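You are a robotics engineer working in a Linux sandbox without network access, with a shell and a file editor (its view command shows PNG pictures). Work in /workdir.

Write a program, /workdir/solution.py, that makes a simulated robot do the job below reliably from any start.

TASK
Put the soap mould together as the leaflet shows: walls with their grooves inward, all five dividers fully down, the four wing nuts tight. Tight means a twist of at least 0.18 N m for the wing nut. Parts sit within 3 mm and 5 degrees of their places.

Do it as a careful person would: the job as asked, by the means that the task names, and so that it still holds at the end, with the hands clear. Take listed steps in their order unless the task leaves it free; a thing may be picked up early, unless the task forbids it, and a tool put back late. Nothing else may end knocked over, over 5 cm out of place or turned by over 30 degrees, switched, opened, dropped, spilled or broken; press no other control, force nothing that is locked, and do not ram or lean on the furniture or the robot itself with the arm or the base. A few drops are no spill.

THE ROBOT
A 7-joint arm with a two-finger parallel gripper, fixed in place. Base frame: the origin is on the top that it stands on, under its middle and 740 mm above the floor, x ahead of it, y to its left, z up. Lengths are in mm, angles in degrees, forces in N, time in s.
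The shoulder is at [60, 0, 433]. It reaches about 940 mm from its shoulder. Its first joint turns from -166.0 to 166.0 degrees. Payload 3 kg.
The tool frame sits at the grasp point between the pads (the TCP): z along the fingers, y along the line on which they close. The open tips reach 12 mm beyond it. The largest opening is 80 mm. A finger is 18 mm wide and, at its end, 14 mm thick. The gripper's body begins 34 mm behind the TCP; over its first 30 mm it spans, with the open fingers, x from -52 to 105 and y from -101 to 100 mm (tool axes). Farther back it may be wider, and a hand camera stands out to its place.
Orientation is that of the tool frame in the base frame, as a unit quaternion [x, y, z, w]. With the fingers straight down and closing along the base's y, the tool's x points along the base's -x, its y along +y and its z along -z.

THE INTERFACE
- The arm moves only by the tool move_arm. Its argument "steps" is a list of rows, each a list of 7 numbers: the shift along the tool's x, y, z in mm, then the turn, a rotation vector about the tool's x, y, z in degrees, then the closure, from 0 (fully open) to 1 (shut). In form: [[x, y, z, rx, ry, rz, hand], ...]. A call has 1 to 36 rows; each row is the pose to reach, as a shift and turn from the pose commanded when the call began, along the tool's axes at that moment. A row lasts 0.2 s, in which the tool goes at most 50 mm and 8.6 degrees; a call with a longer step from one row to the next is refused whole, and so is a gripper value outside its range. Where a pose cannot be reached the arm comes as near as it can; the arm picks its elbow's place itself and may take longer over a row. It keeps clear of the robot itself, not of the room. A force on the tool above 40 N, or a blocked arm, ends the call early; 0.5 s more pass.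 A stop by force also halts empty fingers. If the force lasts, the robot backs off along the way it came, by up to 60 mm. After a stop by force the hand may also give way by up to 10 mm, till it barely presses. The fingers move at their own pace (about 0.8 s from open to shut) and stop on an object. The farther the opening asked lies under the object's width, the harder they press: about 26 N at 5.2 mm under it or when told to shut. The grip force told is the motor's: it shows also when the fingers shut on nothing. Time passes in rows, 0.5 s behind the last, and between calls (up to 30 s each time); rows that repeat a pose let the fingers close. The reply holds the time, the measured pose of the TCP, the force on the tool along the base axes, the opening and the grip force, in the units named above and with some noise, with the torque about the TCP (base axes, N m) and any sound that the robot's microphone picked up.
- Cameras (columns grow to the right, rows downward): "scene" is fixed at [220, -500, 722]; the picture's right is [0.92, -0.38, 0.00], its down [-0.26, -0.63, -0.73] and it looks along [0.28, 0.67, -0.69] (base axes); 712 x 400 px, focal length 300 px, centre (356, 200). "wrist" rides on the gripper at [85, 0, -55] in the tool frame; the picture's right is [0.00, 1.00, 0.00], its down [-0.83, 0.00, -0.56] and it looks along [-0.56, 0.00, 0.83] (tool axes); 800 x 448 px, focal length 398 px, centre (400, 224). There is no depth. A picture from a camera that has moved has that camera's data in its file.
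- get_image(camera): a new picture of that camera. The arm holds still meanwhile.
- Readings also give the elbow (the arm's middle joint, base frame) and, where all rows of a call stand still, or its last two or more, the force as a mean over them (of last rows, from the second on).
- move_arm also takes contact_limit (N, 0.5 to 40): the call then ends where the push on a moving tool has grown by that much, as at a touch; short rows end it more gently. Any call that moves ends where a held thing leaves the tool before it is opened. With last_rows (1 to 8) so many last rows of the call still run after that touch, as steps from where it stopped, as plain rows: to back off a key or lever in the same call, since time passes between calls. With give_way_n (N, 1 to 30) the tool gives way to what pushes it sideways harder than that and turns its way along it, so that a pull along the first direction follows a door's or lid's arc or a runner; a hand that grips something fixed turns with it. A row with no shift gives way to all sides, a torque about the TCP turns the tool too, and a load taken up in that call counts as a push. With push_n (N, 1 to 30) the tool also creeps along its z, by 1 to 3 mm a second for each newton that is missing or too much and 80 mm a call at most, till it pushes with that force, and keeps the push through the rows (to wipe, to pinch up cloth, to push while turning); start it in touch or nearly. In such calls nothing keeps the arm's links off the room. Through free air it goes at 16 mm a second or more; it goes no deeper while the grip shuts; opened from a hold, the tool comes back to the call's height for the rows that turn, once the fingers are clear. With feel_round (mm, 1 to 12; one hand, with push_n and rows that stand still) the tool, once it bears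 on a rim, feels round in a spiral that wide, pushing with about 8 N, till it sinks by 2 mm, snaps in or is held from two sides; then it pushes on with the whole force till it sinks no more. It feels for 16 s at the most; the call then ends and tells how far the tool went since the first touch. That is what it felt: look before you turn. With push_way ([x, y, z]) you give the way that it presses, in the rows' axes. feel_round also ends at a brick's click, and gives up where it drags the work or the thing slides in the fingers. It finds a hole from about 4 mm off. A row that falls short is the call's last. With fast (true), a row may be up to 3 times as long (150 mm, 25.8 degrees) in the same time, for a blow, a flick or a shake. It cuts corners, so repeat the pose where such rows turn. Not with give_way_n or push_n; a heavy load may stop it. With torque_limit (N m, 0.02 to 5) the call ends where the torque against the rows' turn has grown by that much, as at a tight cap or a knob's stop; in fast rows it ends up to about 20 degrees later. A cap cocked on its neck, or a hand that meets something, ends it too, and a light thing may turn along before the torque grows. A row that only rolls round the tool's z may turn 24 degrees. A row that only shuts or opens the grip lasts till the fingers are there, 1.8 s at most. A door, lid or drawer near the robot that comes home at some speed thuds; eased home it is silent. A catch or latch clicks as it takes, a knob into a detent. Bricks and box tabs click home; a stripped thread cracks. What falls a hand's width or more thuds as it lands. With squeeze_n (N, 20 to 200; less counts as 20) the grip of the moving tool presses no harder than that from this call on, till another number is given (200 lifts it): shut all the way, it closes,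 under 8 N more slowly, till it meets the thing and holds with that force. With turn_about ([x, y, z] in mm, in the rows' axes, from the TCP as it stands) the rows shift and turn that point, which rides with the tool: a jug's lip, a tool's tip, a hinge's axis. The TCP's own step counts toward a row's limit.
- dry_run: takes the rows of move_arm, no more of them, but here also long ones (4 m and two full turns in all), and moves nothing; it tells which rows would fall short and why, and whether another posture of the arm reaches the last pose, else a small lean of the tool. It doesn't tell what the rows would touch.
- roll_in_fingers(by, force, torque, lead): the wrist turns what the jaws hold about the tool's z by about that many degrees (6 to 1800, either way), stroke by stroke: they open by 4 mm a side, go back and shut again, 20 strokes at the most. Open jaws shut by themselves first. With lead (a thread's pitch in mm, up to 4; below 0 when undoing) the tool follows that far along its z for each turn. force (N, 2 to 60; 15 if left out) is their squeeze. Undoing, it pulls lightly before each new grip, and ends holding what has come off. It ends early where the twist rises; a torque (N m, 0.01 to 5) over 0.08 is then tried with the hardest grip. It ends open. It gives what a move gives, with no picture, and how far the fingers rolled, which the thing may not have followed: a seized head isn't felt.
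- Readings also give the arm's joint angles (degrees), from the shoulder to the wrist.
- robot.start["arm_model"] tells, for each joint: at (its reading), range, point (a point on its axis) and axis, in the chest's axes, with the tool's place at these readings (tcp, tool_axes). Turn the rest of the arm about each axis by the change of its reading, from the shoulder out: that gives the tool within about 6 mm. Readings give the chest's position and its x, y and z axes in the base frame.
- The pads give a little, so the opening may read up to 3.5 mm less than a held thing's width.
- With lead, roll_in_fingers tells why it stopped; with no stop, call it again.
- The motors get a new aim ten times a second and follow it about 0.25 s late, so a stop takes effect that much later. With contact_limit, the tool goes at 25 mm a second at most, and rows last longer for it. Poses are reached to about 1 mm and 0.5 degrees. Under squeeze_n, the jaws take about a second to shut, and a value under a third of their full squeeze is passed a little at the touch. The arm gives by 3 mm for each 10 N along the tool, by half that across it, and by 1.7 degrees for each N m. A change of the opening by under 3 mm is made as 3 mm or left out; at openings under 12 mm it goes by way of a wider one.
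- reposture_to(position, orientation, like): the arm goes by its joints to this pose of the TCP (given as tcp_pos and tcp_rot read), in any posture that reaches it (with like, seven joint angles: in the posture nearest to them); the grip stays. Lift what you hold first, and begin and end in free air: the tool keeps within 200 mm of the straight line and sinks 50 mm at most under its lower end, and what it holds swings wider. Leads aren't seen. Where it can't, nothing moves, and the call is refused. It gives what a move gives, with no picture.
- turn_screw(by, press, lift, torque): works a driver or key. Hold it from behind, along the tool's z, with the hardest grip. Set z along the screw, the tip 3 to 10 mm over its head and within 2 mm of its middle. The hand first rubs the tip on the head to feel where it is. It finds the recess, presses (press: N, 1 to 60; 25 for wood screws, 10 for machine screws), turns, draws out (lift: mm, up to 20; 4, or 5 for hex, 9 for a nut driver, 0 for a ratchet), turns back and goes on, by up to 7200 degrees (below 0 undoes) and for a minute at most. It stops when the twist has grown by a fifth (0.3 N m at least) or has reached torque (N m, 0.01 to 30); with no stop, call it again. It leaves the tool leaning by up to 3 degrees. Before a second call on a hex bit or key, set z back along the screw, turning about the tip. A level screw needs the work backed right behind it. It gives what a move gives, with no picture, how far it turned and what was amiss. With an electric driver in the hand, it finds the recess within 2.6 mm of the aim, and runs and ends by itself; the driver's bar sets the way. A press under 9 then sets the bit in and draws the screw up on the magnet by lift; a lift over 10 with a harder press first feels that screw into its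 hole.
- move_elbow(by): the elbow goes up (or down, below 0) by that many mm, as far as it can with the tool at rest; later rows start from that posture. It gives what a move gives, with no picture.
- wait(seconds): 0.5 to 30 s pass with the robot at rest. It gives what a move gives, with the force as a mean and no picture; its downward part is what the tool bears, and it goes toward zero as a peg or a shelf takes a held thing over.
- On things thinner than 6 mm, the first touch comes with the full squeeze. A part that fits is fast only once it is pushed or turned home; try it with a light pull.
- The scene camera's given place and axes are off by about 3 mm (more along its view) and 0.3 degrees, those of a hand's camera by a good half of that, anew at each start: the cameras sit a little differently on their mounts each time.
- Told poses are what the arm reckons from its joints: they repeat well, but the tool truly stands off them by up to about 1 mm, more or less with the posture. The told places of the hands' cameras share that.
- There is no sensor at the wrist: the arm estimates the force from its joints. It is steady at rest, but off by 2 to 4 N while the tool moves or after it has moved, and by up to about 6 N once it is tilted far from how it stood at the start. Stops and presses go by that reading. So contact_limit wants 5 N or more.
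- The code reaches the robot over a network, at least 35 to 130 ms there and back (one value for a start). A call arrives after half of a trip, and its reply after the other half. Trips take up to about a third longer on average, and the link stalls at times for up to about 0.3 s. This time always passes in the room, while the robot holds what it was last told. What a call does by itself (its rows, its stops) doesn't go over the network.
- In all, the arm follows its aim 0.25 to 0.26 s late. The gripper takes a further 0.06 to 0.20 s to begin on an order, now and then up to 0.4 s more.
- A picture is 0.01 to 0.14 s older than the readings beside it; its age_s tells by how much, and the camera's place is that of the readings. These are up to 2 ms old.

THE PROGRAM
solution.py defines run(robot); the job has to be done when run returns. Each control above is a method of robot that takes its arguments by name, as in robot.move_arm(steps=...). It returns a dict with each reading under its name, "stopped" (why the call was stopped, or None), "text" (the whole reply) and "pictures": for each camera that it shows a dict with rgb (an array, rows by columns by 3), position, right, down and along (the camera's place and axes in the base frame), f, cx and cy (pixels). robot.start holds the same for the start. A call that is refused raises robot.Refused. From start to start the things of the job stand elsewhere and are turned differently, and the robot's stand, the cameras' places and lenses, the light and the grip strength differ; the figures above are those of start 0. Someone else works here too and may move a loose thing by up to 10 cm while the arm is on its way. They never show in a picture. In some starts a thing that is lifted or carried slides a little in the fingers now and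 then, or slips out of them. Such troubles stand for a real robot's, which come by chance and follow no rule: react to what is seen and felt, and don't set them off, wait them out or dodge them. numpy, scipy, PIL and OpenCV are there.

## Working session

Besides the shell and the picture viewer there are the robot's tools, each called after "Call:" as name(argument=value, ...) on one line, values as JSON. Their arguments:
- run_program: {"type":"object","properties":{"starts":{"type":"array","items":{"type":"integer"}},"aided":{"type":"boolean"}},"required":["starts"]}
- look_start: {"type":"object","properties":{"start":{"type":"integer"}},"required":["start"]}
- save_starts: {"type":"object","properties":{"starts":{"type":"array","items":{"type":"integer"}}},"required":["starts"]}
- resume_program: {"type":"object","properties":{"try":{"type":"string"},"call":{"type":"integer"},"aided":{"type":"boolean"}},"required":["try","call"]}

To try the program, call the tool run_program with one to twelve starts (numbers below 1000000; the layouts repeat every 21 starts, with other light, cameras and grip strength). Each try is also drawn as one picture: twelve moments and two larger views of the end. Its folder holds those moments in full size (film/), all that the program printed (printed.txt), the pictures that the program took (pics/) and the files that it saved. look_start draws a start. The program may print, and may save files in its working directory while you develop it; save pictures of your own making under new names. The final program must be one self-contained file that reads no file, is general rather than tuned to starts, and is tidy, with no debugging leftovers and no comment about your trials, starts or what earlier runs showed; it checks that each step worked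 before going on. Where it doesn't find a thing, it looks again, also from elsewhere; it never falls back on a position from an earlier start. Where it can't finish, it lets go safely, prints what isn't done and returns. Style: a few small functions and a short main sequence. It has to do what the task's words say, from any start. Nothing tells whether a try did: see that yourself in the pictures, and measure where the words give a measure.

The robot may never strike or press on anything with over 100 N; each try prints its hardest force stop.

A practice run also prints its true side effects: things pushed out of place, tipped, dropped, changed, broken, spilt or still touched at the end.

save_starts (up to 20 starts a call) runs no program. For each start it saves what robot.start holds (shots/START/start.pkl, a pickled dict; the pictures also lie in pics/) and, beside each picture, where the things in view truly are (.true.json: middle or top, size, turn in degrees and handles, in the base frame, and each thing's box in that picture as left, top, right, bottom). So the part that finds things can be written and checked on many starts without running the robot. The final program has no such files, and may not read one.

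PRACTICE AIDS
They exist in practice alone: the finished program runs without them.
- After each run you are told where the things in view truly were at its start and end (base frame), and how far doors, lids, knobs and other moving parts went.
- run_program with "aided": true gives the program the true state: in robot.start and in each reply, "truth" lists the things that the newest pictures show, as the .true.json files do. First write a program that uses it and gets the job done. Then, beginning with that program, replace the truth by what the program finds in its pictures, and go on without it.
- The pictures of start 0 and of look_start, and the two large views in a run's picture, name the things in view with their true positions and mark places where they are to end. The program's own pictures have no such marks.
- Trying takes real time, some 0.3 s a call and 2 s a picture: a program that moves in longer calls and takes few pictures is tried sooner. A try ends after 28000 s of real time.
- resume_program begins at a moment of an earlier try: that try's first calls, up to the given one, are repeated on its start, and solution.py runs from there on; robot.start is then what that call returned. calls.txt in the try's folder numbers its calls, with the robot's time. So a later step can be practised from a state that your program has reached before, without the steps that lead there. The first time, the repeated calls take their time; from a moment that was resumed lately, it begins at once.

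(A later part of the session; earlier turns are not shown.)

```bash
cd /workdir; cat src/a_geometry.py src/b_vision.py
```

```text
"""Puts the soap mould together: long walls, end walls, long dividers, cross dividers, wing nuts.

Lengths are in mm and angles in degrees; poses are 4 x 4 matrices in the robot's base frame.
Every part is found and measured by fitting the edges of its model to the hand camera's pictures.
"""
import itertools

import cv2
import numpy as np
from numpy.linalg import inv, norm
from scipy import fft, ndimage
from scipy.spatial import ConvexHull
from scipy.spatial.transform import Rotation


class Trouble(Exception):
    """A step did not work."""


# ---------------------------------------------------------------- poses

def shift(x=0.0, y=0.0, z=0.0):
    pose = np.eye(4)
    pose[:3, 3] = x, y, z
    return pose


def turn(x=0.0, y=0.0, z=0.0):
    pose = np.eye(4)
    pose[:3, :3] = Rotation.from_rotvec([x, y, z], degrees=True).as_matrix()
    return pose


def twist(row):
    """The pose for a shift and a rotation vector."""
    return shift(*row[:3]) @ turn(*row[3:6])


def as_row(pose):
    return np.r_[pose[:3, 3], Rotation.from_matrix(pose[:3, :3]).as_rotvec(degrees=True)]


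def carry(pose, points):
    return np.asarray(points, float) @ pose[:3, :3].T + pose[:3, 3]


def heading(pose):
    return np.degrees(np.arctan2(pose[1, 0], pose[0, 0]))


def tilt(pose):
    return np.degrees(np.arccos(np.clip(pose[2, 2], -1, 1)))


def wrap(angle):
    return (angle + 180) % 360 - 180


def unit(vectors):
    return vectors / np.maximum(norm(vectors, axis=-1, keepdims=True), 1e-9)


# ---------------------------------------------------------------- models

def box(xs, ys, zs):
    return np.array(list(itertools.product(xs, ys, zs)), float)


def ring(x, y, z, radius, count=12):
    angles = np.linspace(0, 2 * np.pi, count + 1)
    return np.c_[x + radius * np.cos(angles), y + radius * np.sin(angles), np.full(count + 1, z)]


def layer(outline, axis, level):
    return np.insert(np.array(outline + outline[:1], float), axis, level, axis=1)


def prism(near, far):
    """The edges of a prism between two closed outlines."""
    return [near, far] + [np.array(pair) for pair in zip(near[:-1], far[:-1])]


def dotted(lines, spacing):
    """Points along the lines, their tangents, and the widest spacing at which each is still kept."""
    points, tangents, ranks = [np.zeros((0, 3))], [np.zeros((0, 3))], [np.zeros(0)]
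    for line in lines:
        for a, b in zip(line[:-1], line[1:]):
            steps = np.arange(int(norm(b - a) / spacing + 0.6))
            points.append(a + (b - a) * (steps[:, None] + 0.5) / max(len(steps), 1))
            tangents.append(np.tile(unit(b - a), (len(steps), 1)))
            offsets = steps - len(steps) // 2
            ranks.append(np.where(offsets, (offsets & -offsets) * spacing, 2 * norm(b - a)))
    return np.vstack(points), np.vstack(tangents), np.concatenate(ranks)


class Shape:
    """Edges that a picture may show, convex solids that hide them, and upright round pieces."""

    def __init__(self, lines, solids, rounds=(), spacing=3.0):
        self.points, self.tangents, _ = dotted(lines, spacing)
        self.dots = dotted(lines, 0.5)
        self.faces = [np.unique(ConvexHull(solid).equations.round(5), axis=0) for solid in solids]
        self.solids, self.corners = solids, np.vstack(solids)
        self.middle = (self.corners.min(0) + self.corners.max(0)) / 2
        self.rounds, self.spacing = rounds, spacing

    def outline(self, eye):
        """Points and tangents on the edges, with the flanks of the round pieces as seen from eye."""
        kept = self.dots[2] > np.maximum(norm(self.dots[0] - eye, axis=1) * self.spacing / 400, 0.1)
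        points, tangents = [self.dots[0][kept]], [self.dots[1][kept]]
        for x, y, (z0, r0), (z1, r1) in self.rounds:
            away = eye[:2] - (x, y)
            reach = (r0 + (r1 - r0) * (eye[2] - z0) / (z1 - z0)) / max(norm(away), 1e-6)
            if abs(reach) >= 1:
                continue
            for side in (-1, 1):
                angle = np.arctan2(away[1], away[0]) + side * np.arccos(reach)
                a, b = (np.array([x + r * np.cos(angle), y + r * np.sin(angle), z]) for z, r in ((z0, r0), (z1, r1)))
                share = np.arange(0.5, (z1 - z0) / self.spacing) * self.spacing / (z1 - z0)
                points.append(a + share[:, None] * (b - a))
                tangents.append(np.tile(unit(b - a), (len(share), 1)))
        return np.vstack(points), np.vstack(tangents)

    def hides(self, points, eye, skin=0.15):
        """For each point: does the line from it to eye pass through the shape?"""
        hidden = np.zeros(len(points), bool)
        for faces in self.faces:
            depth = points @ faces[:, :3].T + faces[:, 3] + skin
            rate = (eye - points) @ faces[:, :3].T
            cut = -depth / np.where(abs(rate) < 1e-9, 1e-9, rate)
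            enter = np.where(rate < -1e-9, cut, 0).max(1).clip(0)
            leave = np.where(rate >= -1e-9, cut, 1).min(1).clip(None, 1)
            hidden |= enter < leave
        return hidden

    def depth(self, points):
        """For each point: about how far it lies outside the shape (below 0: inside)."""
        return np.min([(points @ faces[:, :3].T + faces[:, 3]).max(1) for faces in self.faces], axis=0)


BOARD_TOP, BASE_HEIGHT, WALL_HEIGHT, STUD_HEIGHT, TAB_TOP = 8.0, 20.0, 45.0, 59.0, 61.0
STUD_X, STUD_Y, WALL_Y, END_X, LONG_Y, CROSS_X = 112.0, 74.0, 72.0, 98.5, 21.5, 48.0
STUDS = [(x, y) for x in (STUD_X, -STUD_X) for y in (STUD_Y, -STUD_Y)]


def base_shape():
    """The origin is the middle of the plate's top; its rounded rim shows a little lower."""
    rim = [(-131, -91), (131, -91), (131, 91), (-131, 91)]
    lines = [layer(rim, 2, -1.4)] + [ring(x, y, STUD_HEIGHT, 2.2, 8) for x, y in STUDS]
    solids = [box((-131, 131), (-91, 91), (-BASE_HEIGHT, -1.4))]
    solids += [np.vstack([ring(x, y, z, 2.9, 8) for z in (0, STUD_HEIGHT - 1)]) for x, y in STUDS]
    return Shape(lines, solids, [(x, y, (0, 3.0), (STUD_HEIGHT - 1, 3.0)) for x, y in STUDS])


def wall_shape(length, thickness, depth, grooves, holes=(), lead=0):
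    """The origin is under the middle; the grooves, as (x, width), open toward +y."""
    front, floor, end = thickness / 2, thickness / 2 - depth, length / 2

    def plan(flare):
        corners = [(end, front), (end, -front), (-end, -front), (-end, front)]
        for x, width in grooves:
            half = width / 2 + flare
            corners += [(x - half, front), (x - half, floor), (x + half, floor), (x + half, front)]
        return corners

    lines = prism(layer(plan(0), 2, 0), layer(plan(0), 2, WALL_HEIGHT))
    lines[1] = layer(plan(1), 2, WALL_HEIGHT)
    for upright in lines[2:6]:
        upright[0, 2] = lead
    corners = lines[0][:4]
    tapered, raised = corners - corners * (lead / length, 0, 0), corners + (0, 0, lead)
    lines[0] = np.vstack([tapered[0], raised[:2], tapered[1:3], raised[2:], tapered[3], lines[0][4:-1], tapered[0]])
    lines += [ring(x, y, z, 4.0, 8) for x, y in holes for z in (0, WALL_HEIGHT)]
    lands = [-end] + [x + side * width / 2 for x, width in grooves for side in (-1, 1)] + [end]
    solids = [box((-end, end), (-front, floor), (0, WALL_HEIGHT))]
    solids += [box(lands[k:k + 2], (floor - 1, front), (0, WALL_HEIGHT)) for k in range(0, len(lands), 2)]
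    return Shape(lines, solids)


def divider_shape(length, tabs, top_slots=(), bottom_slots=()):
    """The origin is under the middle."""
    end, top = length / 2, 44.0
    slot = [(-3.5, 0), (-2, 3), (-2, 22), (2, 22), (2, 3), (3.5, 0)]
    lower = [[(x + dx, dz) for dx, dz in slot] for x in bottom_slots]
    upper = [[(x - dx, top - dz) for dx, dz in slot] for x in top_slots]
    upper += [[(x + 14, top), (x + 14, TAB_TOP - 4), (x + 10, TAB_TOP), (x - 10, TAB_TOP),
               (x - 14, TAB_TOP - 4), (x - 14, top)] for x in tabs]
    outline = [(-end, top), (-end, 3), (1.5 - end, 0), *sum(lower, []), (end - 1.5, 0), (end, 3), (end, top)]
    outline += sum(sorted(upper, reverse=True), [])
    lands = [-end] + [x + side * 2 for x in top_slots for side in (-1, 1)] + [end]
    solids = [box((-end, end), (-1.5, 1.5), (0, top / 2))]
    solids += [box(lands[k:k + 2], (-1.5, 1.5), (top / 2 - 1, top)) for k in range(0, len(lands), 2)]
    solids += [box((x - 14, x + 14), (-1.5, 1.5), (top - 1, TAB_TOP)) for x in tabs]
    return Shape(prism(layer(outline, 1, -1.5), layer(outline, 1, 1.5)), solids)


def nut_shape():
    """The origin is under the boss; the wings spread along x."""
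    wing = [(6.6, 1.4), (11.1, 3.0), (16.0, 10.9), (15.5, 16.1), (10.9, 17.0), (5.3, 9.4)]
    lines = [ring(0, 0, 0, 6.9, 24), ring(0, 0, 9.1, 5.5, 20), ring(0, 0, 0, 3.8, 14), ring(0, 0, 9.1, 3.1, 12)]
    solids = [np.vstack([ring(0, 0, 0, 6.9, 16), ring(0, 0, 9.1, 5.5, 16)])]
    for side in (-1, 1):
        faces = [layer([(side * x, z) for x, z in wing], 1, y) for y in (-1.5, 1.5)]
        lines += prism(*faces)
        solids.append(np.vstack(faces))
    return Shape(lines, solids, [(0, 0, (0, 6.9), (9.1, 5.5))], spacing=1.5)


def finger_shape(side):
    """In the tool's axes, from the face of the pad."""
    def slab(x, ys, zs):
        return box((-x, x), side * np.array(ys), zs)
    lines = [np.array([(8.55, side * y, z) for y, z in ((1, 9.65), (9.4, 9.65), (9.4, -5.3), (2, -5.3))]),
             np.array([(-7.95, side * y, -5.85) for y in (2, 7)])]
    stem = np.vstack([slab(8, (8, 14), (-4,)), slab(10.5, (8, 26), (-34,))])
    return Shape(lines, [slab(7.9, (0, 14), (-5.3, 9.65)) + (0.3, 0, 0), stem], spacing=1.0)


BASE = base_shape()
LONG_WALL = wall_shape(244, 18, 4, [(-END_X, 9), (-CROSS_X, 4), (0, 4), (CROSS_X, 4), (END_X, 9)],
                       [(x, WALL_Y - STUD_Y) for x in (-STUD_X, STUD_X)])
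END_WALL = wall_shape(132, 8, 3, [(-LONG_Y, 4), (LONG_Y, 4)], lead=3)
LONG_DIVIDER = divider_shape(194, (-24, 24), top_slots=(-CROSS_X, 0, CROSS_X))
CROSS_DIVIDER = divider_shape(132, (0,), bottom_slots=(-LONG_Y, LONG_Y))
NUT = nut_shape()
FINGERS = {side: finger_shape(side) for side in (-1, 1)}


class Thing:
    """A shape at a pose."""

    def __init__(self, shape, pose):
        self.shape, self.pose, self.bounded, self.extent = shape, pose, None, None

    @property
    def middle(self):
        return carry(self.pose, self.shape.middle)

    @property
    def bounds(self):
        """The lowest and the highest corner of its bounding box."""
        if self.bounded is not self.pose:
            corners = carry(self.pose, self.shape.corners)
            self.bounded, self.extent = self.pose, np.array([corners.min(0), corners.max(0)])
        return self.extent

    def may_hide(self, points, eye):
        """Does its bounding box meet that of the lines from the points to eye, up to its own height?"""
        low, high = self.bounds + [[-2], [2]]
        share = ((high[2] - points[:, 2:]) / np.maximum(eye[2] - points[:, 2:], 1e-6)).clip(0, 1)
        ends = np.vstack([points, points + share * (eye - points)])
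        return (ends.min(0) < high).all() and (ends.max(0) > low).all()


# ---------------------------------------------------------------- pictures and edge fitting

GAMMA = 2.2


def camera_pose(picture):
    pose = shift(*picture["position"])
    axes = np.array([picture["right"], picture["down"], picture["along"]]).T
    pose[:3, :3] = Rotation.from_matrix(axes).as_matrix()
    return pose


class View:
    """One picture, with the pose of the tool and of the camera on it."""

    def __init__(self, picture, tool, mount, opening):
        self.rgb = picture["rgb"].astype(np.float32)
        self.light = cv2.GaussianBlur(self.rgb ** GAMMA, (0, 0), 0.7)
        self.focal, self.centre = picture["f"], np.array([picture["cx"], picture["cy"]]) - 0.5
        self.size = np.array(self.rgb.shape[1::-1])
        self.tool, self.mount, self.opening = tool, mount, opening

    @property
    def fingers(self):
        sides = () if self.opening is None else (-1, 1)
        return [Thing(FINGERS[side], self.tool @ shift(y=side * self.opening / 2)) for side in sides]

    @property
    def camera(self):
        return self.tool @ self.mount

    def project(self, points):
        local = carry(inv(self.camera), points)
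        depth = np.where(local[..., 2:] > 1, local[..., 2:], 1e-3)
        return self.focal * local[..., :2] / depth + self.centre

    def rays(self, pixels):
        flat = (np.asarray(pixels, float) - self.centre) / self.focal
        return unit(np.concatenate([flat, np.ones_like(flat[..., :1])], -1)) @ self.camera[:3, :3].T

    def on_level(self, pixels, height):
        rays, eye = self.rays(pixels), self.camera[:3, 3]
        return eye + rays * (height - eye[2]) / np.minimum(rays[..., 2:], -1e-3)

    def inside(self, pixels, margin=4):
        return ((pixels > margin) & (pixels < self.size - 1 - margin)).all(-1)

    @staticmethod
    def sample(pixels, image):
        flat = pixels.reshape(len(pixels), -1, 2).astype(np.float32)
        values = cv2.remap(image, flat, None, cv2.INTER_LINEAR, borderMode=cv2.BORDER_REPLICATE)
        return values.reshape(pixels.shape[:-1] + image.shape[2:])

    def unhidden(self, others=()):
        """A mask of the picture that is 0 on the fingers and on the other things."""
        mask = np.ones(self.rgb.shape[:2], np.float32)
        for thing in [*self.fingers, *others]:
            for solid in thing.shape.solids:
                corners = self.project(carry(thing.pose, solid)).clip(-9999, 9999)
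                cv2.fillConvexPoly(mask, cv2.convexHull(corners.astype(np.int32)), 0)
        return cv2.erode(mask, np.ones((11, 11)))

    def clear(self, points, others, skin=-1.0):
        """For each point: is it in the picture, with no finger or other thing before it?"""
        seen = self.inside(self.project(points))
        for other in others:
            if seen.any() and other.may_hide(points[seen], self.camera[:3, 3]):
                back = inv(other.pose)
                seen[seen] = ~other.shape.hides(carry(back, points[seen]), carry(back, self.camera[:3, 3]), skin)
        return seen

    def edges(self, thing, others=(), bare=False):
        """The thing's visible edge points: in its own frame, as pixels, and their normals in the picture."""
        eye = carry(inv(thing.pose), self.camera[:3, 3])
        points, tangents = thing.shape.outline(eye)
        placed = carry(thing.pose, points)
        pixels = self.project(placed)
        along = self.project(carry(thing.pose, points + tangents * 0.1)) - pixels
        seen = ~thing.shape.hides(points, eye) & (norm(np.cross(unit(points - eye), tangents), axis=1) > 0.2)
        if not bare:
            seen[seen] = self.clear(placed[seen], [f for f in self.fingers if f.shape is not thing.shape])
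            seen[seen] = self.clear(placed[seen], [other for other in others if other is not thing], skin=0.4)
        along = unit(along[seen])
        return points[seen], pixels[seen], np.c_[-along[:, 1], along[:, 0]]

    def contrast(self, pixels, normals, reach):
        """Offsets along the normals, how steeply the light changes there, and how clear a step that is (0 to 1)."""
        offsets = np.arange(-reach - 4, reach + 4.1, 0.5)
        tangents = np.c_[normals[:, 1], -normals[:, 0]]
        grid = (pixels[:, None, None] + offsets[None, :, None, None] * normals[:, None, None]
                + np.array([-1.5, 0, 1.5])[None, None, :, None] * tangents[:, None, None])
        light = self.sample(grid, self.light).mean(2)
        colours = light ** (1 / GAMMA)
        slope = colours[:, 2:] - colours[:, :-2]
        sharp = norm(slope[:, 6:-6] - (slope[:, :-12] + slope[:, 12:]) / 2, axis=2)
        step = np.minimum(norm(slope[:, 6:-6], axis=2), sharp)
        level = 1.5 + 0.025 * norm(colours[:, 7:-7], axis=2)
        return offsets[7:-7], norm(light[:, 8:-6] - light[:, 6:-8], axis=2), step ** 2 / (step ** 2 + level ** 2)

    def match(self, pixels, normals, reach):
        """For each edge point the likeliest step in the picture: its offset and its weight."""
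        offsets, steep, quality = self.contrast(pixels, normals, reach + 0.5)
        peak = (steep[:, 1:-1] >= steep[:, :-2]) & (steep[:, 1:-1] > steep[:, 2:])
        worth = peak * quality[:, 1:-1] * np.exp(-(offsets[1:-1] / reach) ** 2)
        rows, best = np.arange(len(pixels)), worth.argmax(1) + 1
        before, at, after = (steep[rows, best + k] for k in (-1, 0, 1))
        fine = (0.25 * (after - before) / np.maximum(2 * at - before - after, 1e-6)).clip(-0.25, 0.25)
        return offsets[best] + fine, quality[rows, best] * peak.any(1)


def slopes(view, pose, points, normals):
    """How far edge points move along their normals for small shifts and turns of their own frame."""
    relative = inv(view.camera) @ pose
    local = carry(relative, points)
    pull = np.c_[normals, -(normals * local[:, :2]).sum(1) / local[:, 2]] * view.focal / local[:, 2:]
    own = pull @ relative[:3, :3]
    return np.c_[own, np.radians(np.cross(points, own))]


def observe(view, thing, others, reach):
    """Edge points with their normals, the offsets to the picture's edges and robust weights."""
    points, pixels, normals = view.edges(thing, others)
    if not len(points):
        return points, normals, np.zeros(0), np.zeros(0)
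    offsets, quality = view.match(pixels, normals, reach)
    return points, normals, offsets, quality / (1 + (offsets / (0.45 * reach)) ** 2)


def fit(thing, views, slack, others=(), reaches=(6, 4, 3, 2, 1.5, 1.5)):
    """Moves the thing onto the pictures' edges; slack is the doubt in its six own coordinates."""
    first, stiffness = thing.pose, 1 / np.square(np.array(slack, float) + 1e-4)
    for reach in reaches:
        matrix, right = np.diag(stiffness), -stiffness * as_row(inv(first) @ thing.pose)
        for view in views:
            points, normals, offsets, weights = observe(view, thing, others, reach)
            rows = slopes(view, thing.pose, points, normals)
            matrix, right = matrix + rows.T @ (rows * weights[:, None]), right + rows.T @ (weights * offsets)
        thing.pose = thing.pose @ twist(np.linalg.solve(matrix, right))
    return support(thing, views, others)


def support(thing, views, others=(), reach=1.5):
    """The share of the thing's visible edges that the pictures bear out."""
    weights = np.concatenate([observe(view, thing, others, reach)[3] for view in views])
    return weights.sum() / (len(weights) + 10)


def calibrate(views, things, slacks, reaches=(8, 6, 4, 3, 2, 2, 1.5, 1.5)):
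    """Fits the things, the camera's mount and a small error of each view's pose together; returns the mount."""
    doubt = np.r_[3, 3, 3, 0.3, 0.3, 0.3, np.ravel(slacks), np.tile((0.3, 0.3, 0.3, 0.03, 0.03, 0.03), len(views))] + 1e-4
    moved = np.zeros(len(doubt))
    for reach in reaches:
        matrix, right = np.diag(1 / doubt ** 2), -moved / doubt ** 2
        for (i, view), (j, thing) in itertools.product(enumerate(views, len(things) + 1), enumerate(things, 1)):
            points, normals, offsets, weights = observe(view, thing, things, reach)
            rows = np.zeros((len(points), len(doubt) // 6, 6))
            rows[:, j] = slopes(view, thing.pose, points, normals)
            for k, frame in ((0, view.camera), (i, view.tool)):
                rows[:, k] = -slopes(view, frame, carry(inv(frame) @ thing.pose, points), normals)
            rows = rows.reshape(len(points), len(doubt))
            matrix, right = matrix + rows.T @ (rows * weights[:, None]), right + rows.T @ (weights * offsets)
        change = np.linalg.solve(matrix, right)
        moved += change
        steps = [twist(row) for row in change.reshape(-1, 6)]
        for thing, step in zip(things, steps[1:]):
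            thing.pose = thing.pose @ step
        for view, step in zip(views, steps[len(things) + 1:]):
            view.tool, view.mount = view.tool @ step, view.mount @ steps[0]
    return views[0].mount
```

```bash
cd /workdir; cat src/c_arm.py src/d_find.py
```

```text
# ---------------------------------------------------------------- the arm

DOWN = turn(y=180)
SHOULDER = np.array([60.0, 0.0])
CRUISE = 135.0


def bearing(point):
    """The direction from the arm's first axis to a point."""
    return np.degrees(np.arctan2(point[1] - SHOULDER[1], point[0] - SHOULDER[0]))


def between(first, last, share):
    row = as_row(inv(first) @ last)
    return first @ twist(row * share)


def gap(first, last):
    """How far two poses are apart, a degree counting as 2 mm."""
    return norm(as_row(inv(first) @ last) * (1, 1, 1, 2, 2, 2))


def lifted(pose, height):
    return shift(z=max(height - pose[2, 3], 0)) @ pose


def straight(first, last, step=45.0):
    """Poses on the straight way, a row apart."""
    row = as_row(inv(first) @ last)
    count = int(max(norm(row[:3]) / step, norm(row[3:]) / 8.0)) + 1
    return [between(first, last, (k + 1) / count) for k in range(count)]


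class Chain:
    """The arm's kinematics."""

    def __init__(self, start):
        model = start["arm_model"]
        chest = shift(*start["chest position"])
        chest[:3, :3] = np.array(start["chest axes"]).T
        self.known, (self.low, self.high) = np.array(model["at"]), np.array(model["range"]).T
        self.points, self.axes = carry(chest, model["point"]), unit(np.array(model["axis"]) @ chest[:3, :3].T)
        self.tool = shift(*model["tcp"])
        self.tool[:3, :3] = Rotation.from_matrix(np.array(model["tool_axes"]).T).as_matrix()
        self.tool = chest @ self.tool

    def forward(self, joints):
        """The tool's pose, and a point on each joint's axis with its direction."""
        turns = Rotation.from_rotvec(self.axes * (joints - self.known)[:, None], degrees=True).as_matrix()
        links = np.tile(np.eye(4), (8, 1, 1))
        links[1:, :3, :3], links[1:, :3, 3] = turns, self.points - np.einsum("kij,kj->ki", turns, self.points)
        for k in range(1, 8):
            links[k] = links[k - 1] @ links[k]
        axes = np.einsum("kij,kj->ki", links[:7, :3, :3], self.axes)
        points = np.einsum("kij,kj->ki", links[:7, :3, :3], self.points) + links[:7, :3, 3]
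        return links[7] @ self.tool, points, axes

    def may_reach(self, goal):
        """A quick test: can the wrist's middle be near enough to the shoulder?"""
        away = carry(inv(goal), self.points[0]) + (0, 0, 210)
        return np.hypot(np.hypot(*away[:2]) - 88, away[2]) < 722

    def solve(self, goal, near=None, margin=3.0):
        """Joint angles for a pose with the elbow up, or None."""
        if near is None:
            yaw = np.degrees(np.arctan2(-goal[1, 0] - goal[0, 1], goal[1, 1] - goal[0, 0]))
            middle = (self.low[6] + self.high[6]) / 2
            side = bearing(carry(goal, (0, 0, -200)))
            near = np.array([side, 20, 0, 110, 0, 50, wrap(side - yaw - middle) + middle])
        joints = np.clip(near, self.low + margin, self.high - margin)
        for _ in range(40):
            tool, points, axes = self.forward(joints)
            miss = np.r_[goal[:3, 3] - tool[:3, 3], 200 * Rotation.from_matrix(goal[:3, :3] @ tool[:3, :3].T).as_rotvec()]
            if norm(miss) < 0.3 and abs(joints[2]) < 0.5:
                return joints
            rates = np.vstack([np.cross(axes, tool[:3, 3] - points).T, 200 * axes.T, 200 * np.eye(7)[2]])
            miss = np.r_[miss, -200 * np.radians(joints[2])]
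            change = np.degrees(rates.T @ np.linalg.solve(rates @ rates.T + 60 * np.eye(7), miss))
            joints = np.clip(joints + change * min(1, 20 / abs(change).max()), self.low + margin, self.high - margin)
        return None


class Arm:
    """Moves the robot, takes its pictures and keeps its latest readings."""

    def __init__(self, robot):
        self.robot, self.chain, self.closure = robot, Chain(robot.start), 0.0
        self.note(robot.start)
        self.told_mount = self.mount = inv(self.pose) @ camera_pose(robot.start["pictures"]["wrist"])

    def note(self, reply, aim=None):
        """Keeps a reply's readings, and the aim from which the next rows will count."""
        self.pose = shift(*reply["tcp_pos"])
        self.pose[:3, :3] = Rotation.from_quat(reply["tcp_rot"]).as_matrix()
        self.joints, self.opening = np.array(reply["joint angles"]), reply["opening"]
        self.force, self.reply = np.array(reply["ft_force"]), reply
        lost = aim is None or reply["stopped"] or gap(aim, self.pose) > 2.5
        self.aim = self.pose if lost else between(aim, self.pose, 0.25)
        return reply["stopped"]

    def follow(self, poses, **options):
        """Goes through the poses; returns why it stopped early, or None."""
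        for first in range(0, len(poses), 20):
            rows = [as_row(inv(self.aim) @ pose).round(1) for pose in poses[first:first + 20]]
            reply = self.robot.move_arm(steps=[[*map(float, row), self.closure] for row in rows], **options)
            if self.note(reply, self.aim @ twist(rows[-1])):
                return reply["stopped"]
        return None

    def line(self, goal, step=45.0, **options):
        return self.follow(straight(self.aim, goal, step), **options)

    def jaws(self, opening, **options):
        self.closure = round(float(np.clip(1 - opening / 80, 0, 1)), 2)
        return self.follow([self.aim], **options)

    def arc(self, goal):
        """Poses on the way that turns all joints evenly, never below its ends."""
        last = self.chain.solve(goal)
        if last is None:
            raise Trouble("a pose is out of reach")
        first = self.chain.solve(self.aim, self.joints)
        first = self.joints if first is None else first
        ends, poses = [self.chain.forward(joints)[0] for joints in (first, last)], [self.aim]
        count, hop = int(abs(last - first).max()) + 1, min(20, gap(self.aim, goal) / 15)
        for share in np.arange(1, count + 1) / count:
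            pose = self.chain.forward(first + (last - first) * share)[0]
            pose = pose @ between(inv(ends[0]) @ self.aim, inv(ends[1]) @ goal, share)
            pose[2, 3] = self.aim[2, 3] + (goal[2, 3] - self.aim[2, 3]) * share + hop * np.sin(np.pi * share)
            row = as_row(inv(poses[-1]) @ pose)
            if share == 1 or max(norm(row[:3]) / 30, norm(row[3:]) / 6.0) > 1:
                poses += straight(poses[-1], pose)
        return poses[1:], last

    def travel(self, goal, cruise=CRUISE):
        """Up, across and down to goal."""
        if self.aim[2, 3] < cruise - 5:
            self.checked(self.line(lifted(self.aim, cruise)))
        poses, joints = self.arc(lifted(goal, cruise))
        self.checked(self.follow(poses))
        if self.reply["elbow"][2] < self.chain.forward(joints)[1][3, 2] - 5:
            self.note(self.robot.move_elbow(by=200), self.aim)
        if gap(self.pose, goal) > 2.5:
            self.checked(self.line(goal))
        if gap(self.pose, goal) > 5:
            raise Trouble("the arm fell short of a pose")

    def settle(self, goal, reach=0.0, tolerance=0.35):
        """Comes to goal afresh until points reach mm along the tool's x are that close to their places."""
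        for attempt in range(12):
            jog = goal @ twist(np.array([1.3, 1.4, 0, 0.6, 0.7, 0.8]) * np.cos(attempt * np.arange(2, 8))) @ shift(z=-2)
            self.checked(self.follow(straight(self.aim, jog) + [goal]))
            ends = [(reach, 0, 35), (-reach, 0, 35)]
            if abs(carry(self.pose, ends) - carry(goal, ends))[:, :2].max() < tolerance * (1 + attempt / 12):
                break
        return attempt

    @staticmethod
    def checked(stopped):
        if stopped:
            raise Trouble(f"the arm was stopped: {stopped}")

    def look(self):
        picture = self.robot.get_image(camera="wrist")["pictures"]["wrist"]
        tool = camera_pose(picture) @ inv(self.told_mount)
        tool[:3, 3] = self.pose[:3, 3]
        return View(picture, tool, self.mount, self.opening)

    def facing(self, target, distance, yaw, lean=0.0):
        """The tool's pose for a picture of target; lean is the line of sight's angle from the vertical."""
        camera = shift(*target) @ turn(z=yaw) @ DOWN @ turn(y=-lean) @ turn(z=90) @ shift(z=-distance)
        return camera @ inv(self.mount)

    def overlook(self):
        picture = self.robot.get_image(camera="scene")["pictures"]["scene"]
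        return View(picture, camera_pose(picture), np.eye(4), None)

    def reaches(self, *poses):
        """Can the tool go through these poses in one posture?"""
        joints = None
        for pose in poses:
            joints = self.chain.solve(pose, joints)
            if joints is None:
                return False
        return True


# ---------------------------------------------------------------- finding things

def plan_views(views, centre, radius, height, cell, others=()):
    """A grid on a level round centre, and each view's colours there with where they are valid."""
    steps = np.arange(-radius, radius, cell)
    grid = np.stack([*np.meshgrid(centre[0] + steps, centre[1] + steps), np.full((len(steps),) * 2, height)], -1)
    maps = []
    for view in views:
        pixels = view.project(grid).clip(-50, 5000)
        valid = view.inside(pixels) & (view.sample(pixels, view.unhidden(others)) > 0.9)
        maps.append((view.sample(pixels, view.light) ** (1 / GAMMA), valid))
    return grid, maps


def edge_field(colours, faint=0.02):
    """Edges as complex numbers: the angle is twice the normal's, the size goes up to 1."""
    light = np.log(colours + 20)
    slope = (cv2.Sobel(light, -1, 1, 0) + 1j * cv2.Sobel(light, -1, 0, 1)) / 8
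    return np.square(slope).sum(2) / (np.square(abs(slope)).sum(2) + 3 * faint ** 2)


def likeness(colours, hue):
    """How clearly colours have this hue (0 to 1); no hue means any colour."""
    if hue is None:
        return np.ones(colours.shape[:-1])
    chroma = colours @ np.exp(2j * np.pi * np.arange(3) / 3) / (colours.max(-1) + 10)
    return ((abs(chroma) - 0.15) / 0.1).clip(0, 1) * ((26 - abs(wrap(np.angle(chroma, deg=True) - hue))) / 8).clip(0, 1)


def peaks(image, apart, count):
    """The places of the highest local peaks."""
    found = np.argwhere((image >= ndimage.maximum_filter(image, 2 * apart + 1)) & (image > 0.01))
    return sorted(map(tuple, found), key=lambda at: -image[at])[:count]


def outline_matches(shape, rest, hue, views, centre, radius, count, cell=2.0):
    """Poses, turned from rest about the vertical, at which the shape's top outline best matches the pictures."""
    points, tangents = carry(rest, shape.points), shape.tangents @ rest[:3, :3].T
    level = abs(tangents[:, 2]) < 0.1
    heights = points[level, 2].round()
    height = max(set(heights), key=lambda h: (heights == h).sum() + 2 * (h - heights.min()))
    top, middle = level & (abs(points[:, 2] - height) < 1), carry(rest, shape.middle)
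    spots, normals = (points[top, :2] - middle[:2]) @ (1, 1j) / cell, tangents[top, :2] @ (1j, -1)
    half = fft.next_fast_len(int(radius / cell + abs(spots).max()))
    grid, maps = plan_views(views, centre, half * cell, height, cell)
    field = sum(edge_field(colours) * ndimage.maximum_filter(likeness(colours, hue), 3) * valid for colours, valid in maps)
    field = ndimage.gaussian_filter(field / (sum(valid for _, valid in maps) + 0.3), 0.8)
    spectrum, best, yaws = fft.fft2(field.astype(np.complex64)), np.zeros(field.shape), np.zeros(field.shape)
    for yaw in range(0, 180, 2):
        spin, kernel = np.exp(1j * np.radians(yaw)), np.zeros(field.shape, np.complex64)
        at = np.round(spots * spin)
        np.add.at(kernel, (at.imag.astype(int), at.real.astype(int)), np.square(normals * spin) / len(at))
        score = fft.ifft2(spectrum * fft.fft2(kernel).conj()).real
        yaws[score > best], best = yaw, np.maximum(score, best)
    best[norm(grid[..., :2] - centre[:2], axis=2) > radius] = 0
    return [shift(*grid[at][:2]) @ turn(z=yaws[at]) @ shift(*-middle[:2]) @ rest for at in peaks(best, 3, count)]


def candidates(shape, rests, hue, views, centre, radius, count, others=(), slack=(5, 5, 4, 4, 4, 4), flips=(0,)):
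    """Things of this shape that the pictures may show, each with its support, the likeliest first."""
    things = [Thing(shape, pose @ turn(z=flip)) for rest in rests
              for pose in outline_matches(shape, rest, hue, views, centre, radius, count) for flip in flips]
    return ranked(things, views, slack, others, (8, 6, 4, 3, 2, 2, 1.5))


def ranked(guesses, views, slack, others=(), reaches=(6, 4, 3, 2, 1.5, 1.5)):
    """Fits each guess; returns them with their supports, the likeliest first."""
    return sorted([(guess, fit(guess, views, slack, others, reaches)) for guess in guesses], key=lambda pair: -pair[1])


def specks(views, centre, radius, height, others, count):
    """Places where the pictures show something small, with edges in all directions."""
    grid, maps = plan_views(views, centre, radius, height, 1.0, others)
    total = 0
    for colours, valid in maps:
        field = edge_field(colours, 0.03) * valid
        total = total + (ndimage.gaussian_filter(abs(field), 6) - abs(ndimage.gaussian_filter(field, 6))) * valid
    score = ndimage.gaussian_filter(total / (sum(valid for _, valid in maps) + 0.3), 2)
    return [(grid[at], score[at]) for at in peaks(score, 12, count)]


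def resting(shape, rotation, ground=BOARD_TOP):
    """The shape so turned, lying on the ground with its middle over the origin."""
    middle = carry(rotation, shape.middle)
    return shift(-middle[0], -middle[1], ground - carry(rotation, shape.corners)[:, 2].min()) @ rotation


NUT_RESTS = [turn(x=tilted) @ turn(z=rolled) for tilted, rolled in
             ((0, 0), (99, 0), (117, 0), (94, 17), (94, -17), (142, 0), (142, 31), (142, -31), (178, 0))]


def fit_nut(spot, views, others, grounds=(BOARD_TOP, 0)):
    """The nut near spot in the pose that suits the pictures best, and its support."""
    views = [view for view in views if view.clear(np.array([spot]), others)[0]]
    views = sorted(views, key=lambda view: norm(view.camera[:3, 3] - spot))[:4]
    if not views:
        return None, 0.0
    scales = [view.focal / norm(view.camera[:3, 3] - spot) for view in views]
    steps = np.arange(-6, 6.1, 1.2)
    offsets = box(steps, steps, grounds)
    fields = [ndimage.gaussian_filter(edge_field(view.rgb, 0.03), 0.8 * scale) * scale for view, scale in zip(views, scales)]
    fields = [np.dstack([field.real, field.imag]).astype(np.float32) for field in fields]
    guesses = []
    for rest, yaw in itertools.product(NUT_RESTS, range(0, 360, 12)):
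        pose, scores = shift(*spot[:2]) @ turn(z=yaw) @ resting(NUT, rest, 0), 0
        for view, field in zip(views, fields):
            points, _, normals = (values[::2] for values in view.edges(Thing(NUT, pose), bare=True))
            found = view.sample(view.project(carry(pose, points) + offsets[:, None]), field) @ (1, 1j)
            scores = scores + (found * np.square(normals @ (1, -1j))).real.mean(1)
        guesses += [(scores[at].max(), shift(*offsets[at][scores[at].argmax()]) @ pose)
                    for at in (offsets[:, 2] == ground for ground in grounds)]
    nuts = [Thing(NUT, pose) for _, pose in sorted(guesses, key=lambda guess: -guess[0])[:16]]
    reaches = np.maximum(np.mean(scales) * np.array([2.5, 2, 1.5, 1, 1, 0, 0]), 1.5)
    return ranked(nuts, views, (3, 3, 3, 15, 15, 15), others, reaches)[0]
```

```bash
cd /workdir; cat src/e_bench.py src/ee_survey.py src/f_parts.py
```

```text
# ---------------------------------------------------------------- what stands where

def block(xs, ys, zs):
    """The edges and the solid of a box."""
    rim = [(xs[0], ys[0]), (xs[1], ys[0]), (xs[1], ys[1]), (xs[0], ys[1])]
    return prism(layer(rim, 2, zs[0]), layer(rim, 2, zs[1])), box(xs, ys, zs)


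def blocks(*boxes, spacing=8.0):
    lines, solids = zip(*[block(*sides) for sides in boxes])
    return Shape(sum(lines, []), solids, spacing=spacing)


HAND = blocks(((-22, 22), (-101, 101), (-110, -34)), ((-52, -22), (-18, 18), (-80, -37)),
              ((72, 95), (-21, 21), (-82, -48)), ((22, 106), (-21, 21), (-90, -62)),
              ((-45, 45), (-45, 45), (-250, -100)), ((-30, 30), (-90, 0), (-150, -110)))
JAWS = {side: blocks(((-9, 9), (0, side * 14), (-12, 12)), ((-10, 10), (side * 8, side * 20), (-24, -12)),
                     ((-11, 11), (side * 8, side * 26), (-34, -24)), spacing=3) for side in (-1, 1)}
PLINTH = Thing(blocks(((-150, 152), (-140, 220), (0, 102)), ((-100, 135), (-95, 95), (100, 400)), spacing=12), np.eye(4))
LEAFLET = blocks(((-290, 290), (-200, 0), (0, 320)), spacing=12)


class Kind:
    """A sort of part: its seats on the base, the spots (x, z) to grip it by, and the height where it enters."""

    def __init__(self, name, shape, hue, thickness, entry, seats, spots, symmetric=False):
        self.name, self.shape, self.hue, self.thickness, self.entry = name, shape, hue, thickness, entry
        self.seats, self.spots, self.symmetric = seats, spots, symmetric


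KINDS = [
    Kind("long wall", LONG_WALL, 35, 18, STUD_HEIGHT, [turn(z=yaw) @ shift(y=-WALL_Y) for yaw in (0, 180)],
         [(x, z) for x in (0, 24, -24, 48, -48, 72, -72) for z in (35, 40)]),
    Kind("end wall", END_WALL, 35, 8, WALL_HEIGHT, [turn(z=yaw) @ shift(y=-END_X) for yaw in (90, -90)],
         [(x, 37) for x in (0, 15, -15, 35, -35)]),
    Kind("long divider", LONG_DIVIDER, 187, 3, WALL_HEIGHT, [shift(y=y) for y in (-LONG_Y, LONG_Y)],
         [(0, 37), (24, 50), (-24, 50), (68, 37), (-68, 37)], symmetric=True),
    Kind("cross divider", CROSS_DIVIDER, 358, 3, WALL_HEIGHT, [shift(x) @ turn(z=90) for x in (0, CROSS_X, -CROSS_X)],
         [(0, 50), (43, 37), (-43, 37)], symmetric=True),
]


def distance(first, second):
    """About how far two things are apart."""
    relative = inv(second.pose) @ first.pose
    return min(second.shape.depth(carry(relative, np.vstack([first.shape.points, first.shape.corners]))).min(),
               first.shape.depth(carry(inv(relative), np.vstack([second.shape.points, second.shape.corners]))).min())


def near(first, second, margin):
    """Do the things' bounding boxes come within margin of each other?"""
    (low, high), (other_low, other_high) = first.bounds, second.bounds
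    return (low < other_high + margin).all() and (other_low < high + margin).all()


def overlap(first, second):
    return near(first, second, 0) and distance(first, second) < -1


class Held:
    """The shape in the fingers, and the tool's pose on it."""

    def __init__(self, shape, grip):
        self.shape, self.grip = shape, grip


class Bench:
    """The base, the parts on it and the loose ones."""

    def __init__(self, arm):
        self.arm, self.base, self.board, self.held = arm, None, None, None
        self.seated, self.loose, self.leaflet = [], [], []

    @property
    def mould(self):
        return [self.base] + [Thing(shape, self.base.pose @ pose) for shape, pose in self.seated]

    @property
    def things(self):
        return self.mould + self.loose

    @property
    def nuts(self):
        return [thing for thing in self.loose if thing.shape is NUT]

    def room(self, tool, opening, but=None, also=(), margin=15):
        """How far the hand stays from everything; its fingers may touch the thing given as but."""
        fingers = [Thing(JAWS[side], tool @ shift(y=side * opening / 2)) for side in (-1, 1)]
        hand = Thing(HAND, tool)
        least = min(margin, hand.bounds[0][2] - BOARD_TOP)
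        for piece, thing in itertools.product([hand] + fingers, [*self.things, *self.leaflet, *also, PLINTH]):
            if least > 0 and (piece is hand or thing is not but) and near(piece, thing, least):
                least = min(least, distance(piece, thing))
        return least

    def look_round(self, target, distance, count, but=None):
        """Pictures of target from different sides."""
        arm, views, others = self.arm, [], [thing for thing in self.things if thing is not but]
        poses = [arm.facing(target, distance, yaw, lean) for yaw in range(0, 360, 30) for lean in (5, 20, 35)]
        while poses and len(views) < count:
            def merit(pose):
                eye = (pose @ arm.mount)[:3, 3]
                apart = min([0.7 * distance] + [norm(eye - view.camera[:3, 3]) for view in views])
                return 300 * apart / distance - gap(arm.aim, pose) / 10 + eye[2] / distance * 100
            pose = poses.pop(int(np.argmax([merit(pose) for pose in poses])))
            line = np.linspace(target + (0, 0, 3), (pose @ arm.mount)[:3, 3], 60)
            hidden = any(thing.shape.depth(carry(inv(thing.pose), line)).min() < 2 for thing in others)
            if (distance > 300 or not hidden) and self.room(pose, 80) > 12 and arm.reaches(lifted(pose, CRUISE), pose):
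                arm.travel(pose)
                views.append(arm.look())
        return views

    def free_seats(self, kind):
        taken = [pose[:2, 3] for shape, pose in self.seated if shape is kind.shape]
        return [seat for seat in kind.seats if all(norm(seat[:2, 3] - place) > 10 for place in taken)]

    def refit_mould(self, views, held=(), poses=None, slack=(2, 2, 0.5, 0.05, 0.05, 1)):
        """Fits the base with all that is seated on it, from each of the poses; returns the best support."""
        shape = Assembly([(BASE, np.eye(4))] + self.seated)
        guesses = [Thing(shape, pose) for pose in poses or [self.base.pose]]
        whole, score = ranked(guesses, views, slack, self.loose + list(held))[0]
        self.base.pose = whole.pose
        return score


class Assembly:
    """Shapes at poses, taken as one shape."""

    def __init__(self, members):
        self.members = members
        self.corners = np.vstack([carry(pose, shape.corners) for shape, pose in members])

    def outline(self, eye):
        outlines = [(shape.outline(carry(inv(pose), eye)), pose) for shape, pose in self.members]
        return (np.vstack([carry(pose, points) for (points, _), pose in outlines]),
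                np.vstack([tangents @ pose[:3, :3].T for (_, tangents), pose in outlines]))

    def hides(self, points, eye, skin=0.15):
        hidden = np.zeros(len(points), bool)
        for shape, pose in self.members:
            hidden[~hidden] = shape.hides(carry(inv(pose), points[~hidden]), carry(inv(pose), eye), skin)
        return hidden


# ---------------------------------------------------------------- looking over the bench

def base_poses(views, centre, radius, ahead, others=()):
    """Poses at which the pictures may show the base, with its x axis about along ahead, and their supports."""
    found = candidates(BASE, [shift(z=BOARD_TOP + BASE_HEIGHT)], None, views, centre, radius, 6, others,
                       slack=(8, 8, 0.3, 0.05, 0.05, 3))
    return [(base.pose @ turn(z=180 * (base.pose[:2, 0] @ ahead(base.middle[:2]) < 0)), score) for base, score in found]


def find_base(bench):
    """Finds the base from high over the table; the board under it and the leaflet behind it follow from that."""
    arm = bench.arm
    arm.checked(arm.line(lifted(arm.pose, 400)))
    side, views = bearing(arm.pose[:3, 3]), [arm.overlook()]
    eye = carry(shift(*SHOULDER) @ turn(z=side), (440, 0, 540))
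    for yaw, lean in ((0, 0), (60, 25), (-60, 25), (0, 25)):
        if arm.reaches(arm.facing(eye, 0, side + yaw, lean)):
            arm.travel(arm.facing(eye, 0, side + yaw, lean), 380)
            views.append(arm.look())
        pose, score = base_poses(views, np.array([400.0, 0.0]), 600, lambda place: place - SHOULDER)[0]
        log("base", score, as_row(pose))
        if score > 0.45:
            bench.base, bench.board = Thing(BASE, pose), pose @ shift(z=-BASE_HEIGHT)
            bench.leaflet = [Thing(LEAFLET, bench.board @ shift(0, -148, -BOARD_TOP) @ turn(x=29.5))]
            return
    raise Trouble("the base of the mould is not to be seen")


def follow_base(bench, views, held=()):
    """Finds the base anew near where it was."""
    ahead = bench.base.pose[:2, 0]
    poses = [pose for pose, _ in base_poses(views, bench.base.middle, 130, lambda _: ahead, bench.loose + list(held))]
    score = bench.refit_mould(views, held, poses + [bench.base.pose])
    log("follow", score, as_row(bench.base.pose))
    if score < 0.35:
        raise Trouble("the base of the mould is not where it was")


def overview(bench):
    """Pictures of the whole board from high up, and of its middle from closer by."""
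    arm, views = bench.arm, []
    high = [(x, y, 480, 0, lean) for x, y, lean in ((-220, 0, 0), (-60, 110, 0), (130, 0, 10), (300, 90, 25))]
    close = [(150, 120, 270, 0, 20), (60, 100, 270, 180, 15), (20, 120, 270, 90, 0),
             (-120, 120, 270, 90, 25), (-60, 90, 270, -60, 10)]
    for x, y, away, yaw, lean in high + close:
        pose = arm.facing(carry(bench.board, (x, y, BASE_HEIGHT)), away, heading(bench.board) + yaw, lean)
        if arm.reaches(pose):
            arm.travel(pose, 380 if away > 300 else 190)
            views.append(arm.look())
    return views


def find_parts(bench, kind, views):
    """Adds the loose parts of this kind to the bench, standing or lying."""
    wanted, found, chosen = len(bench.free_seats(kind)), [], []
    standing, lying = [shift(z=BOARD_TOP)], [resting(kind.shape, turn(x=angle)) for angle in (90, -90)]
    for rests in (standing, lying):
        if sum(score > 0.52 for _, score in chosen) == wanted:
            break
        found += candidates(kind.shape, rests, kind.hue, views, bench.board[:3, 3], 500, 3 * wanted + 2,
                            bench.things, flips=(0,) if kind.symmetric else (0, 180))
        chosen = []
        for part, score in sorted(found, key=lambda pair: -pair[1]):
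            others = bench.things + [other for other, _ in chosen]
            if len(chosen) < wanted and score > 0.4 and not any(overlap(part, other) for other in others):
                chosen.append((part, score))
    log("found", kind.name, [(round(score, 2), round(tilt(part.pose)), *carry(inv(bench.board), part.middle).round().tolist()) for part, score in chosen])
    bench.loose += [part for part, _ in chosen]


def find_nuts(bench, views):
    wanted = len(STUDS) - sum(shape is NUT for shape, _ in bench.seated)
    for spot, _ in specks(views, carry(bench.board, (0, 80, 0)), 460, BOARD_TOP + 5, bench.things + bench.leaflet, 10):
        if len(bench.nuts) < wanted:
            nut, score = fit_nut(spot, views, bench.things)
            log("speck", score, carry(inv(bench.board), spot), nut and tilt(nut.pose))
            if score > 0.33 and not any(overlap(nut, other) for other in bench.things):
                bench.loose.append(nut)


def survey(bench):
    """Finds out afresh where everything is, and how the camera sits on the hand."""
    bench.loose = []
    bench.arm.jaws(80)
    views = overview(bench)
    follow_base(bench, views)
    calibrate(views, [bench.base], [(5, 5, 0.3, 0.05, 0.05, 2)])
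    for kind in KINDS:
        find_parts(bench, kind, views)
    parts = [part for part in bench.things[1:] if part.shape is not NUT]
    bench.arm.mount = calibrate(views, [bench.base] + parts, [(3, 3, 0.3, 0.05, 0.05, 1)] + [(2, 2, 1, 1, 0.5, 1)] * len(parts))
    log("mount", as_row(inv(bench.arm.told_mount) @ bench.arm.mount), as_row(bench.base.pose))
    find_nuts(bench, views)


# ---------------------------------------------------------------- walls and dividers

class Grasp:
    """A way to take a part: the tool's pose on it, and how far closing the jaws tips the part over."""

    def __init__(self, kind, spot, flip, pitch, tip):
        self.grip = shift(spot[0], 0, spot[1]) @ turn(z=flip) @ DOWN @ turn(y=pitch)
        edge = shift(y=-np.sign(tip) * kind.thickness / 2)
        self.tipped = edge @ turn(x=tip) @ inv(edge)
        self.opening = kind.thickness + 16 + 1.2 * abs(tip)
        self.cost = abs(spot[0]) / 20 + abs(pitch) / 8 + abs(tip) / 5 + kind.spots.index(spot) / 50
        self.slant = 0

    def way(self, part):
        """The tool's poses from above the part down to it."""
        tool = part.pose @ self.tipped @ self.grip
        return [shift(*self.slant * part.pose[:2, 0], 110) @ tool, shift(z=18) @ tool, tool]


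def plan_grasp(bench, kind, part, seats):
    """The simplest grasp, and a seat for it, that the arm reaches with room to spare."""
    tips = np.arange(-28, 29, 4) if kind.shape is LONG_WALL else (0,)
    grasps = [Grasp(kind, *how) for how in itertools.product(kind.spots, (0, 180), range(-30, 31, 6), tips)]
    seats = seats + [seat @ turn(z=180) for seat in seats if kind.symmetric]
    best = (np.inf, None, None)
    for grasp in sorted(grasps, key=lambda grasp: grasp.cost):
        if grasp.cost >= best[0]:
            break
        tool = grasp.way(part)[-1]
        if not bench.arm.chain.may_reach(tool):
            continue
        room = bench.room(tool, grasp.opening, part)
        cost = grasp.cost + max(8 - room, 0) / 2
        if room < 1.5 or cost >= best[0]:
            continue
        outward = np.sign(part.pose[:2, 0] @ (tool[:2, 3] - SHOULDER))
        for grasp.slant in outward * np.array([0, 30, 55, 75]):
            if bench.arm.reaches(*grasp.way(part)):
                places = [(seat, bench.base.pose @ seat @ grasp.grip) for seat in seats]
                best = next(((cost, grasp, seat) for seat, place in places if bench.room(place, kind.thickness + 12) > 3
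                             and bench.arm.reaches(shift(z=80) @ place, place)), best)
                break
    if best[1] is None:
        raise Trouble(f"no way to grip the {kind.name}")
    return best[1:]


def take(bench, kind, part):
    """Grips the part and lifts it; returns the seat that it is meant for."""
    arm = bench.arm
    grasp, seat = plan_grasp(bench, kind, part, bench.free_seats(kind))
    arm.jaws(grasp.opening)
    arm.travel(grasp.way(part)[0])
    view, old = arm.look(), part.pose
    score = fit(part, [view], (3, 3, 0.5, 0.3, 0.3, 1.5), bench.things)
    log("pregrasp", kind.name, score, as_row(inv(old) @ part.pose), view=view, things=[part])
    if score < 0.42:
        raise Trouble(f"the {kind.name} is not where it was")
    way = grasp.way(part)
    arm.checked(arm.line(way[0]))
    arm.checked(arm.line(way[1], contact_limit=10))
    arm.checked(arm.line(way[2], contact_limit=10))
    arm.jaws(0)
    log("closed", arm.opening, arm.reply["grip_force"], arm.force, as_row(inv(way[2]) @ arm.pose))
    if not max(kind.thickness - 3.5, 1) < arm.opening < kind.thickness + 2:
        raise Trouble(f"the fingers missed the {kind.name}")
    bench.loose.remove(part)
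    bench.held = Held(kind.shape, grasp.grip)
    arm.checked(arm.follow(straight(arm.aim, way[1], 6) + straight(way[1], way[0], 30)))
    return seat


def see_held(bench):
    """Measures how the part sits in the fingers; returns the picture and the part in it."""
    arm, held = bench.arm, bench.held
    if arm.opening < 1:
        raise Trouble("a part has slipped out of the fingers")
    view = arm.look()
    for slides in ([(0, 0, 0)], itertools.product((0, -8, 8), (0, 7), range(-24, 25, 6))):
        guesses = [Thing(held.shape, view.tool @ shift(x, 0, z) @ turn(y=pitch) @ inv(held.grip)) for x, z, pitch in slides]
        part, score = ranked(guesses, [view], (3, 0.5, 3, 0.3, 3, 0.5), reaches=(12, 8, 5, 3, 2, 2))[0]
        if score > 0.62:
            break
    log("held", score, as_row(inv(view.tool) @ part.pose @ held.grip), view=view, things=[part])
    if score < 0.45:
        raise Trouble("a part is not to be seen in the fingers")
    held.grip = inv(part.pose) @ view.tool
    return view, part


def hover(bench, seat, height, see):
    """Brings the held thing over its seat and measures both; looks from higher up if the base has moved."""
    arm = bench.arm
    for _ in range(4):
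        goal = bench.base.pose @ shift(z=height) @ seat @ bench.held.grip
        if gap(arm.aim, goal) > 50:
            arm.travel(bench.base.pose @ shift(z=82) @ seat @ bench.held.grip)
        arm.checked(arm.line(goal, contact_limit=10))
        old = bench.base.pose
        view, thing = see(bench)
        score = bench.refit_mould([view], [thing])
        log("mould", score, as_row(inv(old) @ bench.base.pose), view=view, things=bench.mould + [thing])
        if score < 0.36:
            bench.base.pose, views = old, []
            for yaw in (0, 180, 90):
                pose = arm.facing(bench.base.middle + (0, 0, 0), 340, heading(bench.board) + yaw, 34)
                if arm.reaches(pose):
                    arm.travel(pose, 220)
                    views.append(arm.look())
            follow_base(bench, views)
        elif gap(arm.aim, bench.base.pose @ shift(z=height) @ seat @ bench.held.grip) < 8:
            return
    raise Trouble("a part could not be brought over its place")


def insert(bench, kind, seat):
    """Lowers the held part into its seat and lets go of it."""
    arm = bench.arm
    for attempt in range(5):
        hover(bench, seat, kind.entry + 8, see_held)
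        goal = bench.base.pose @ seat @ bench.held.grip
        tries = arm.settle(shift(z=kind.entry + 4) @ goal, kind.shape.corners[:, 0].max())
        stopped = arm.line(shift(z=-3) @ goal, contact_limit=10 + 3 * attempt)
        log("down", tries, stopped, as_row(inv(goal) @ arm.pose), arm.force)
        if arm.pose[2, 3] - goal[2, 3] < 4:
            arm.jaws(kind.thickness + 12)
            bench.held = None
            arm.checked(arm.line(shift(z=80) @ goal))
            return
    raise Trouble(f"the {kind.name} does not go in")


def check_seated(bench, kind, seat):
    view = bench.arm.look()
    bench.refit_mould([view])
    guesses = [Thing(kind.shape, bench.base.pose @ seat @ shift(z=height)) for height in (0, 5, 10)]
    part, score = ranked(guesses, [view], (0.7, 0.7, 4, 0.5, 3, 0.3), bench.mould)[0]
    ends = carry(inv(bench.base.pose) @ part.pose, [(x, 0, 0) for x in kind.shape.corners[:, 0]])
    log("seated", score, as_row(inv(bench.base.pose @ seat) @ part.pose), ends[:, 2].max(), view=view, things=bench.mould + [part])
    bench.seated.append((kind.shape, seat))


def place(bench, kind):
    """Puts one part of this kind in its place."""
    parts = [part for part in bench.loose if part.shape is kind.shape and tilt(part.pose) < 20]
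    if not parts:
        raise Trouble(f"a {kind.name} is missing")
    seat = take(bench, kind, min(parts, key=lambda part: norm(part.middle - bench.base.middle)))
    see_held(bench)
    insert(bench, kind, seat)
    check_seated(bench, kind, seat)
```

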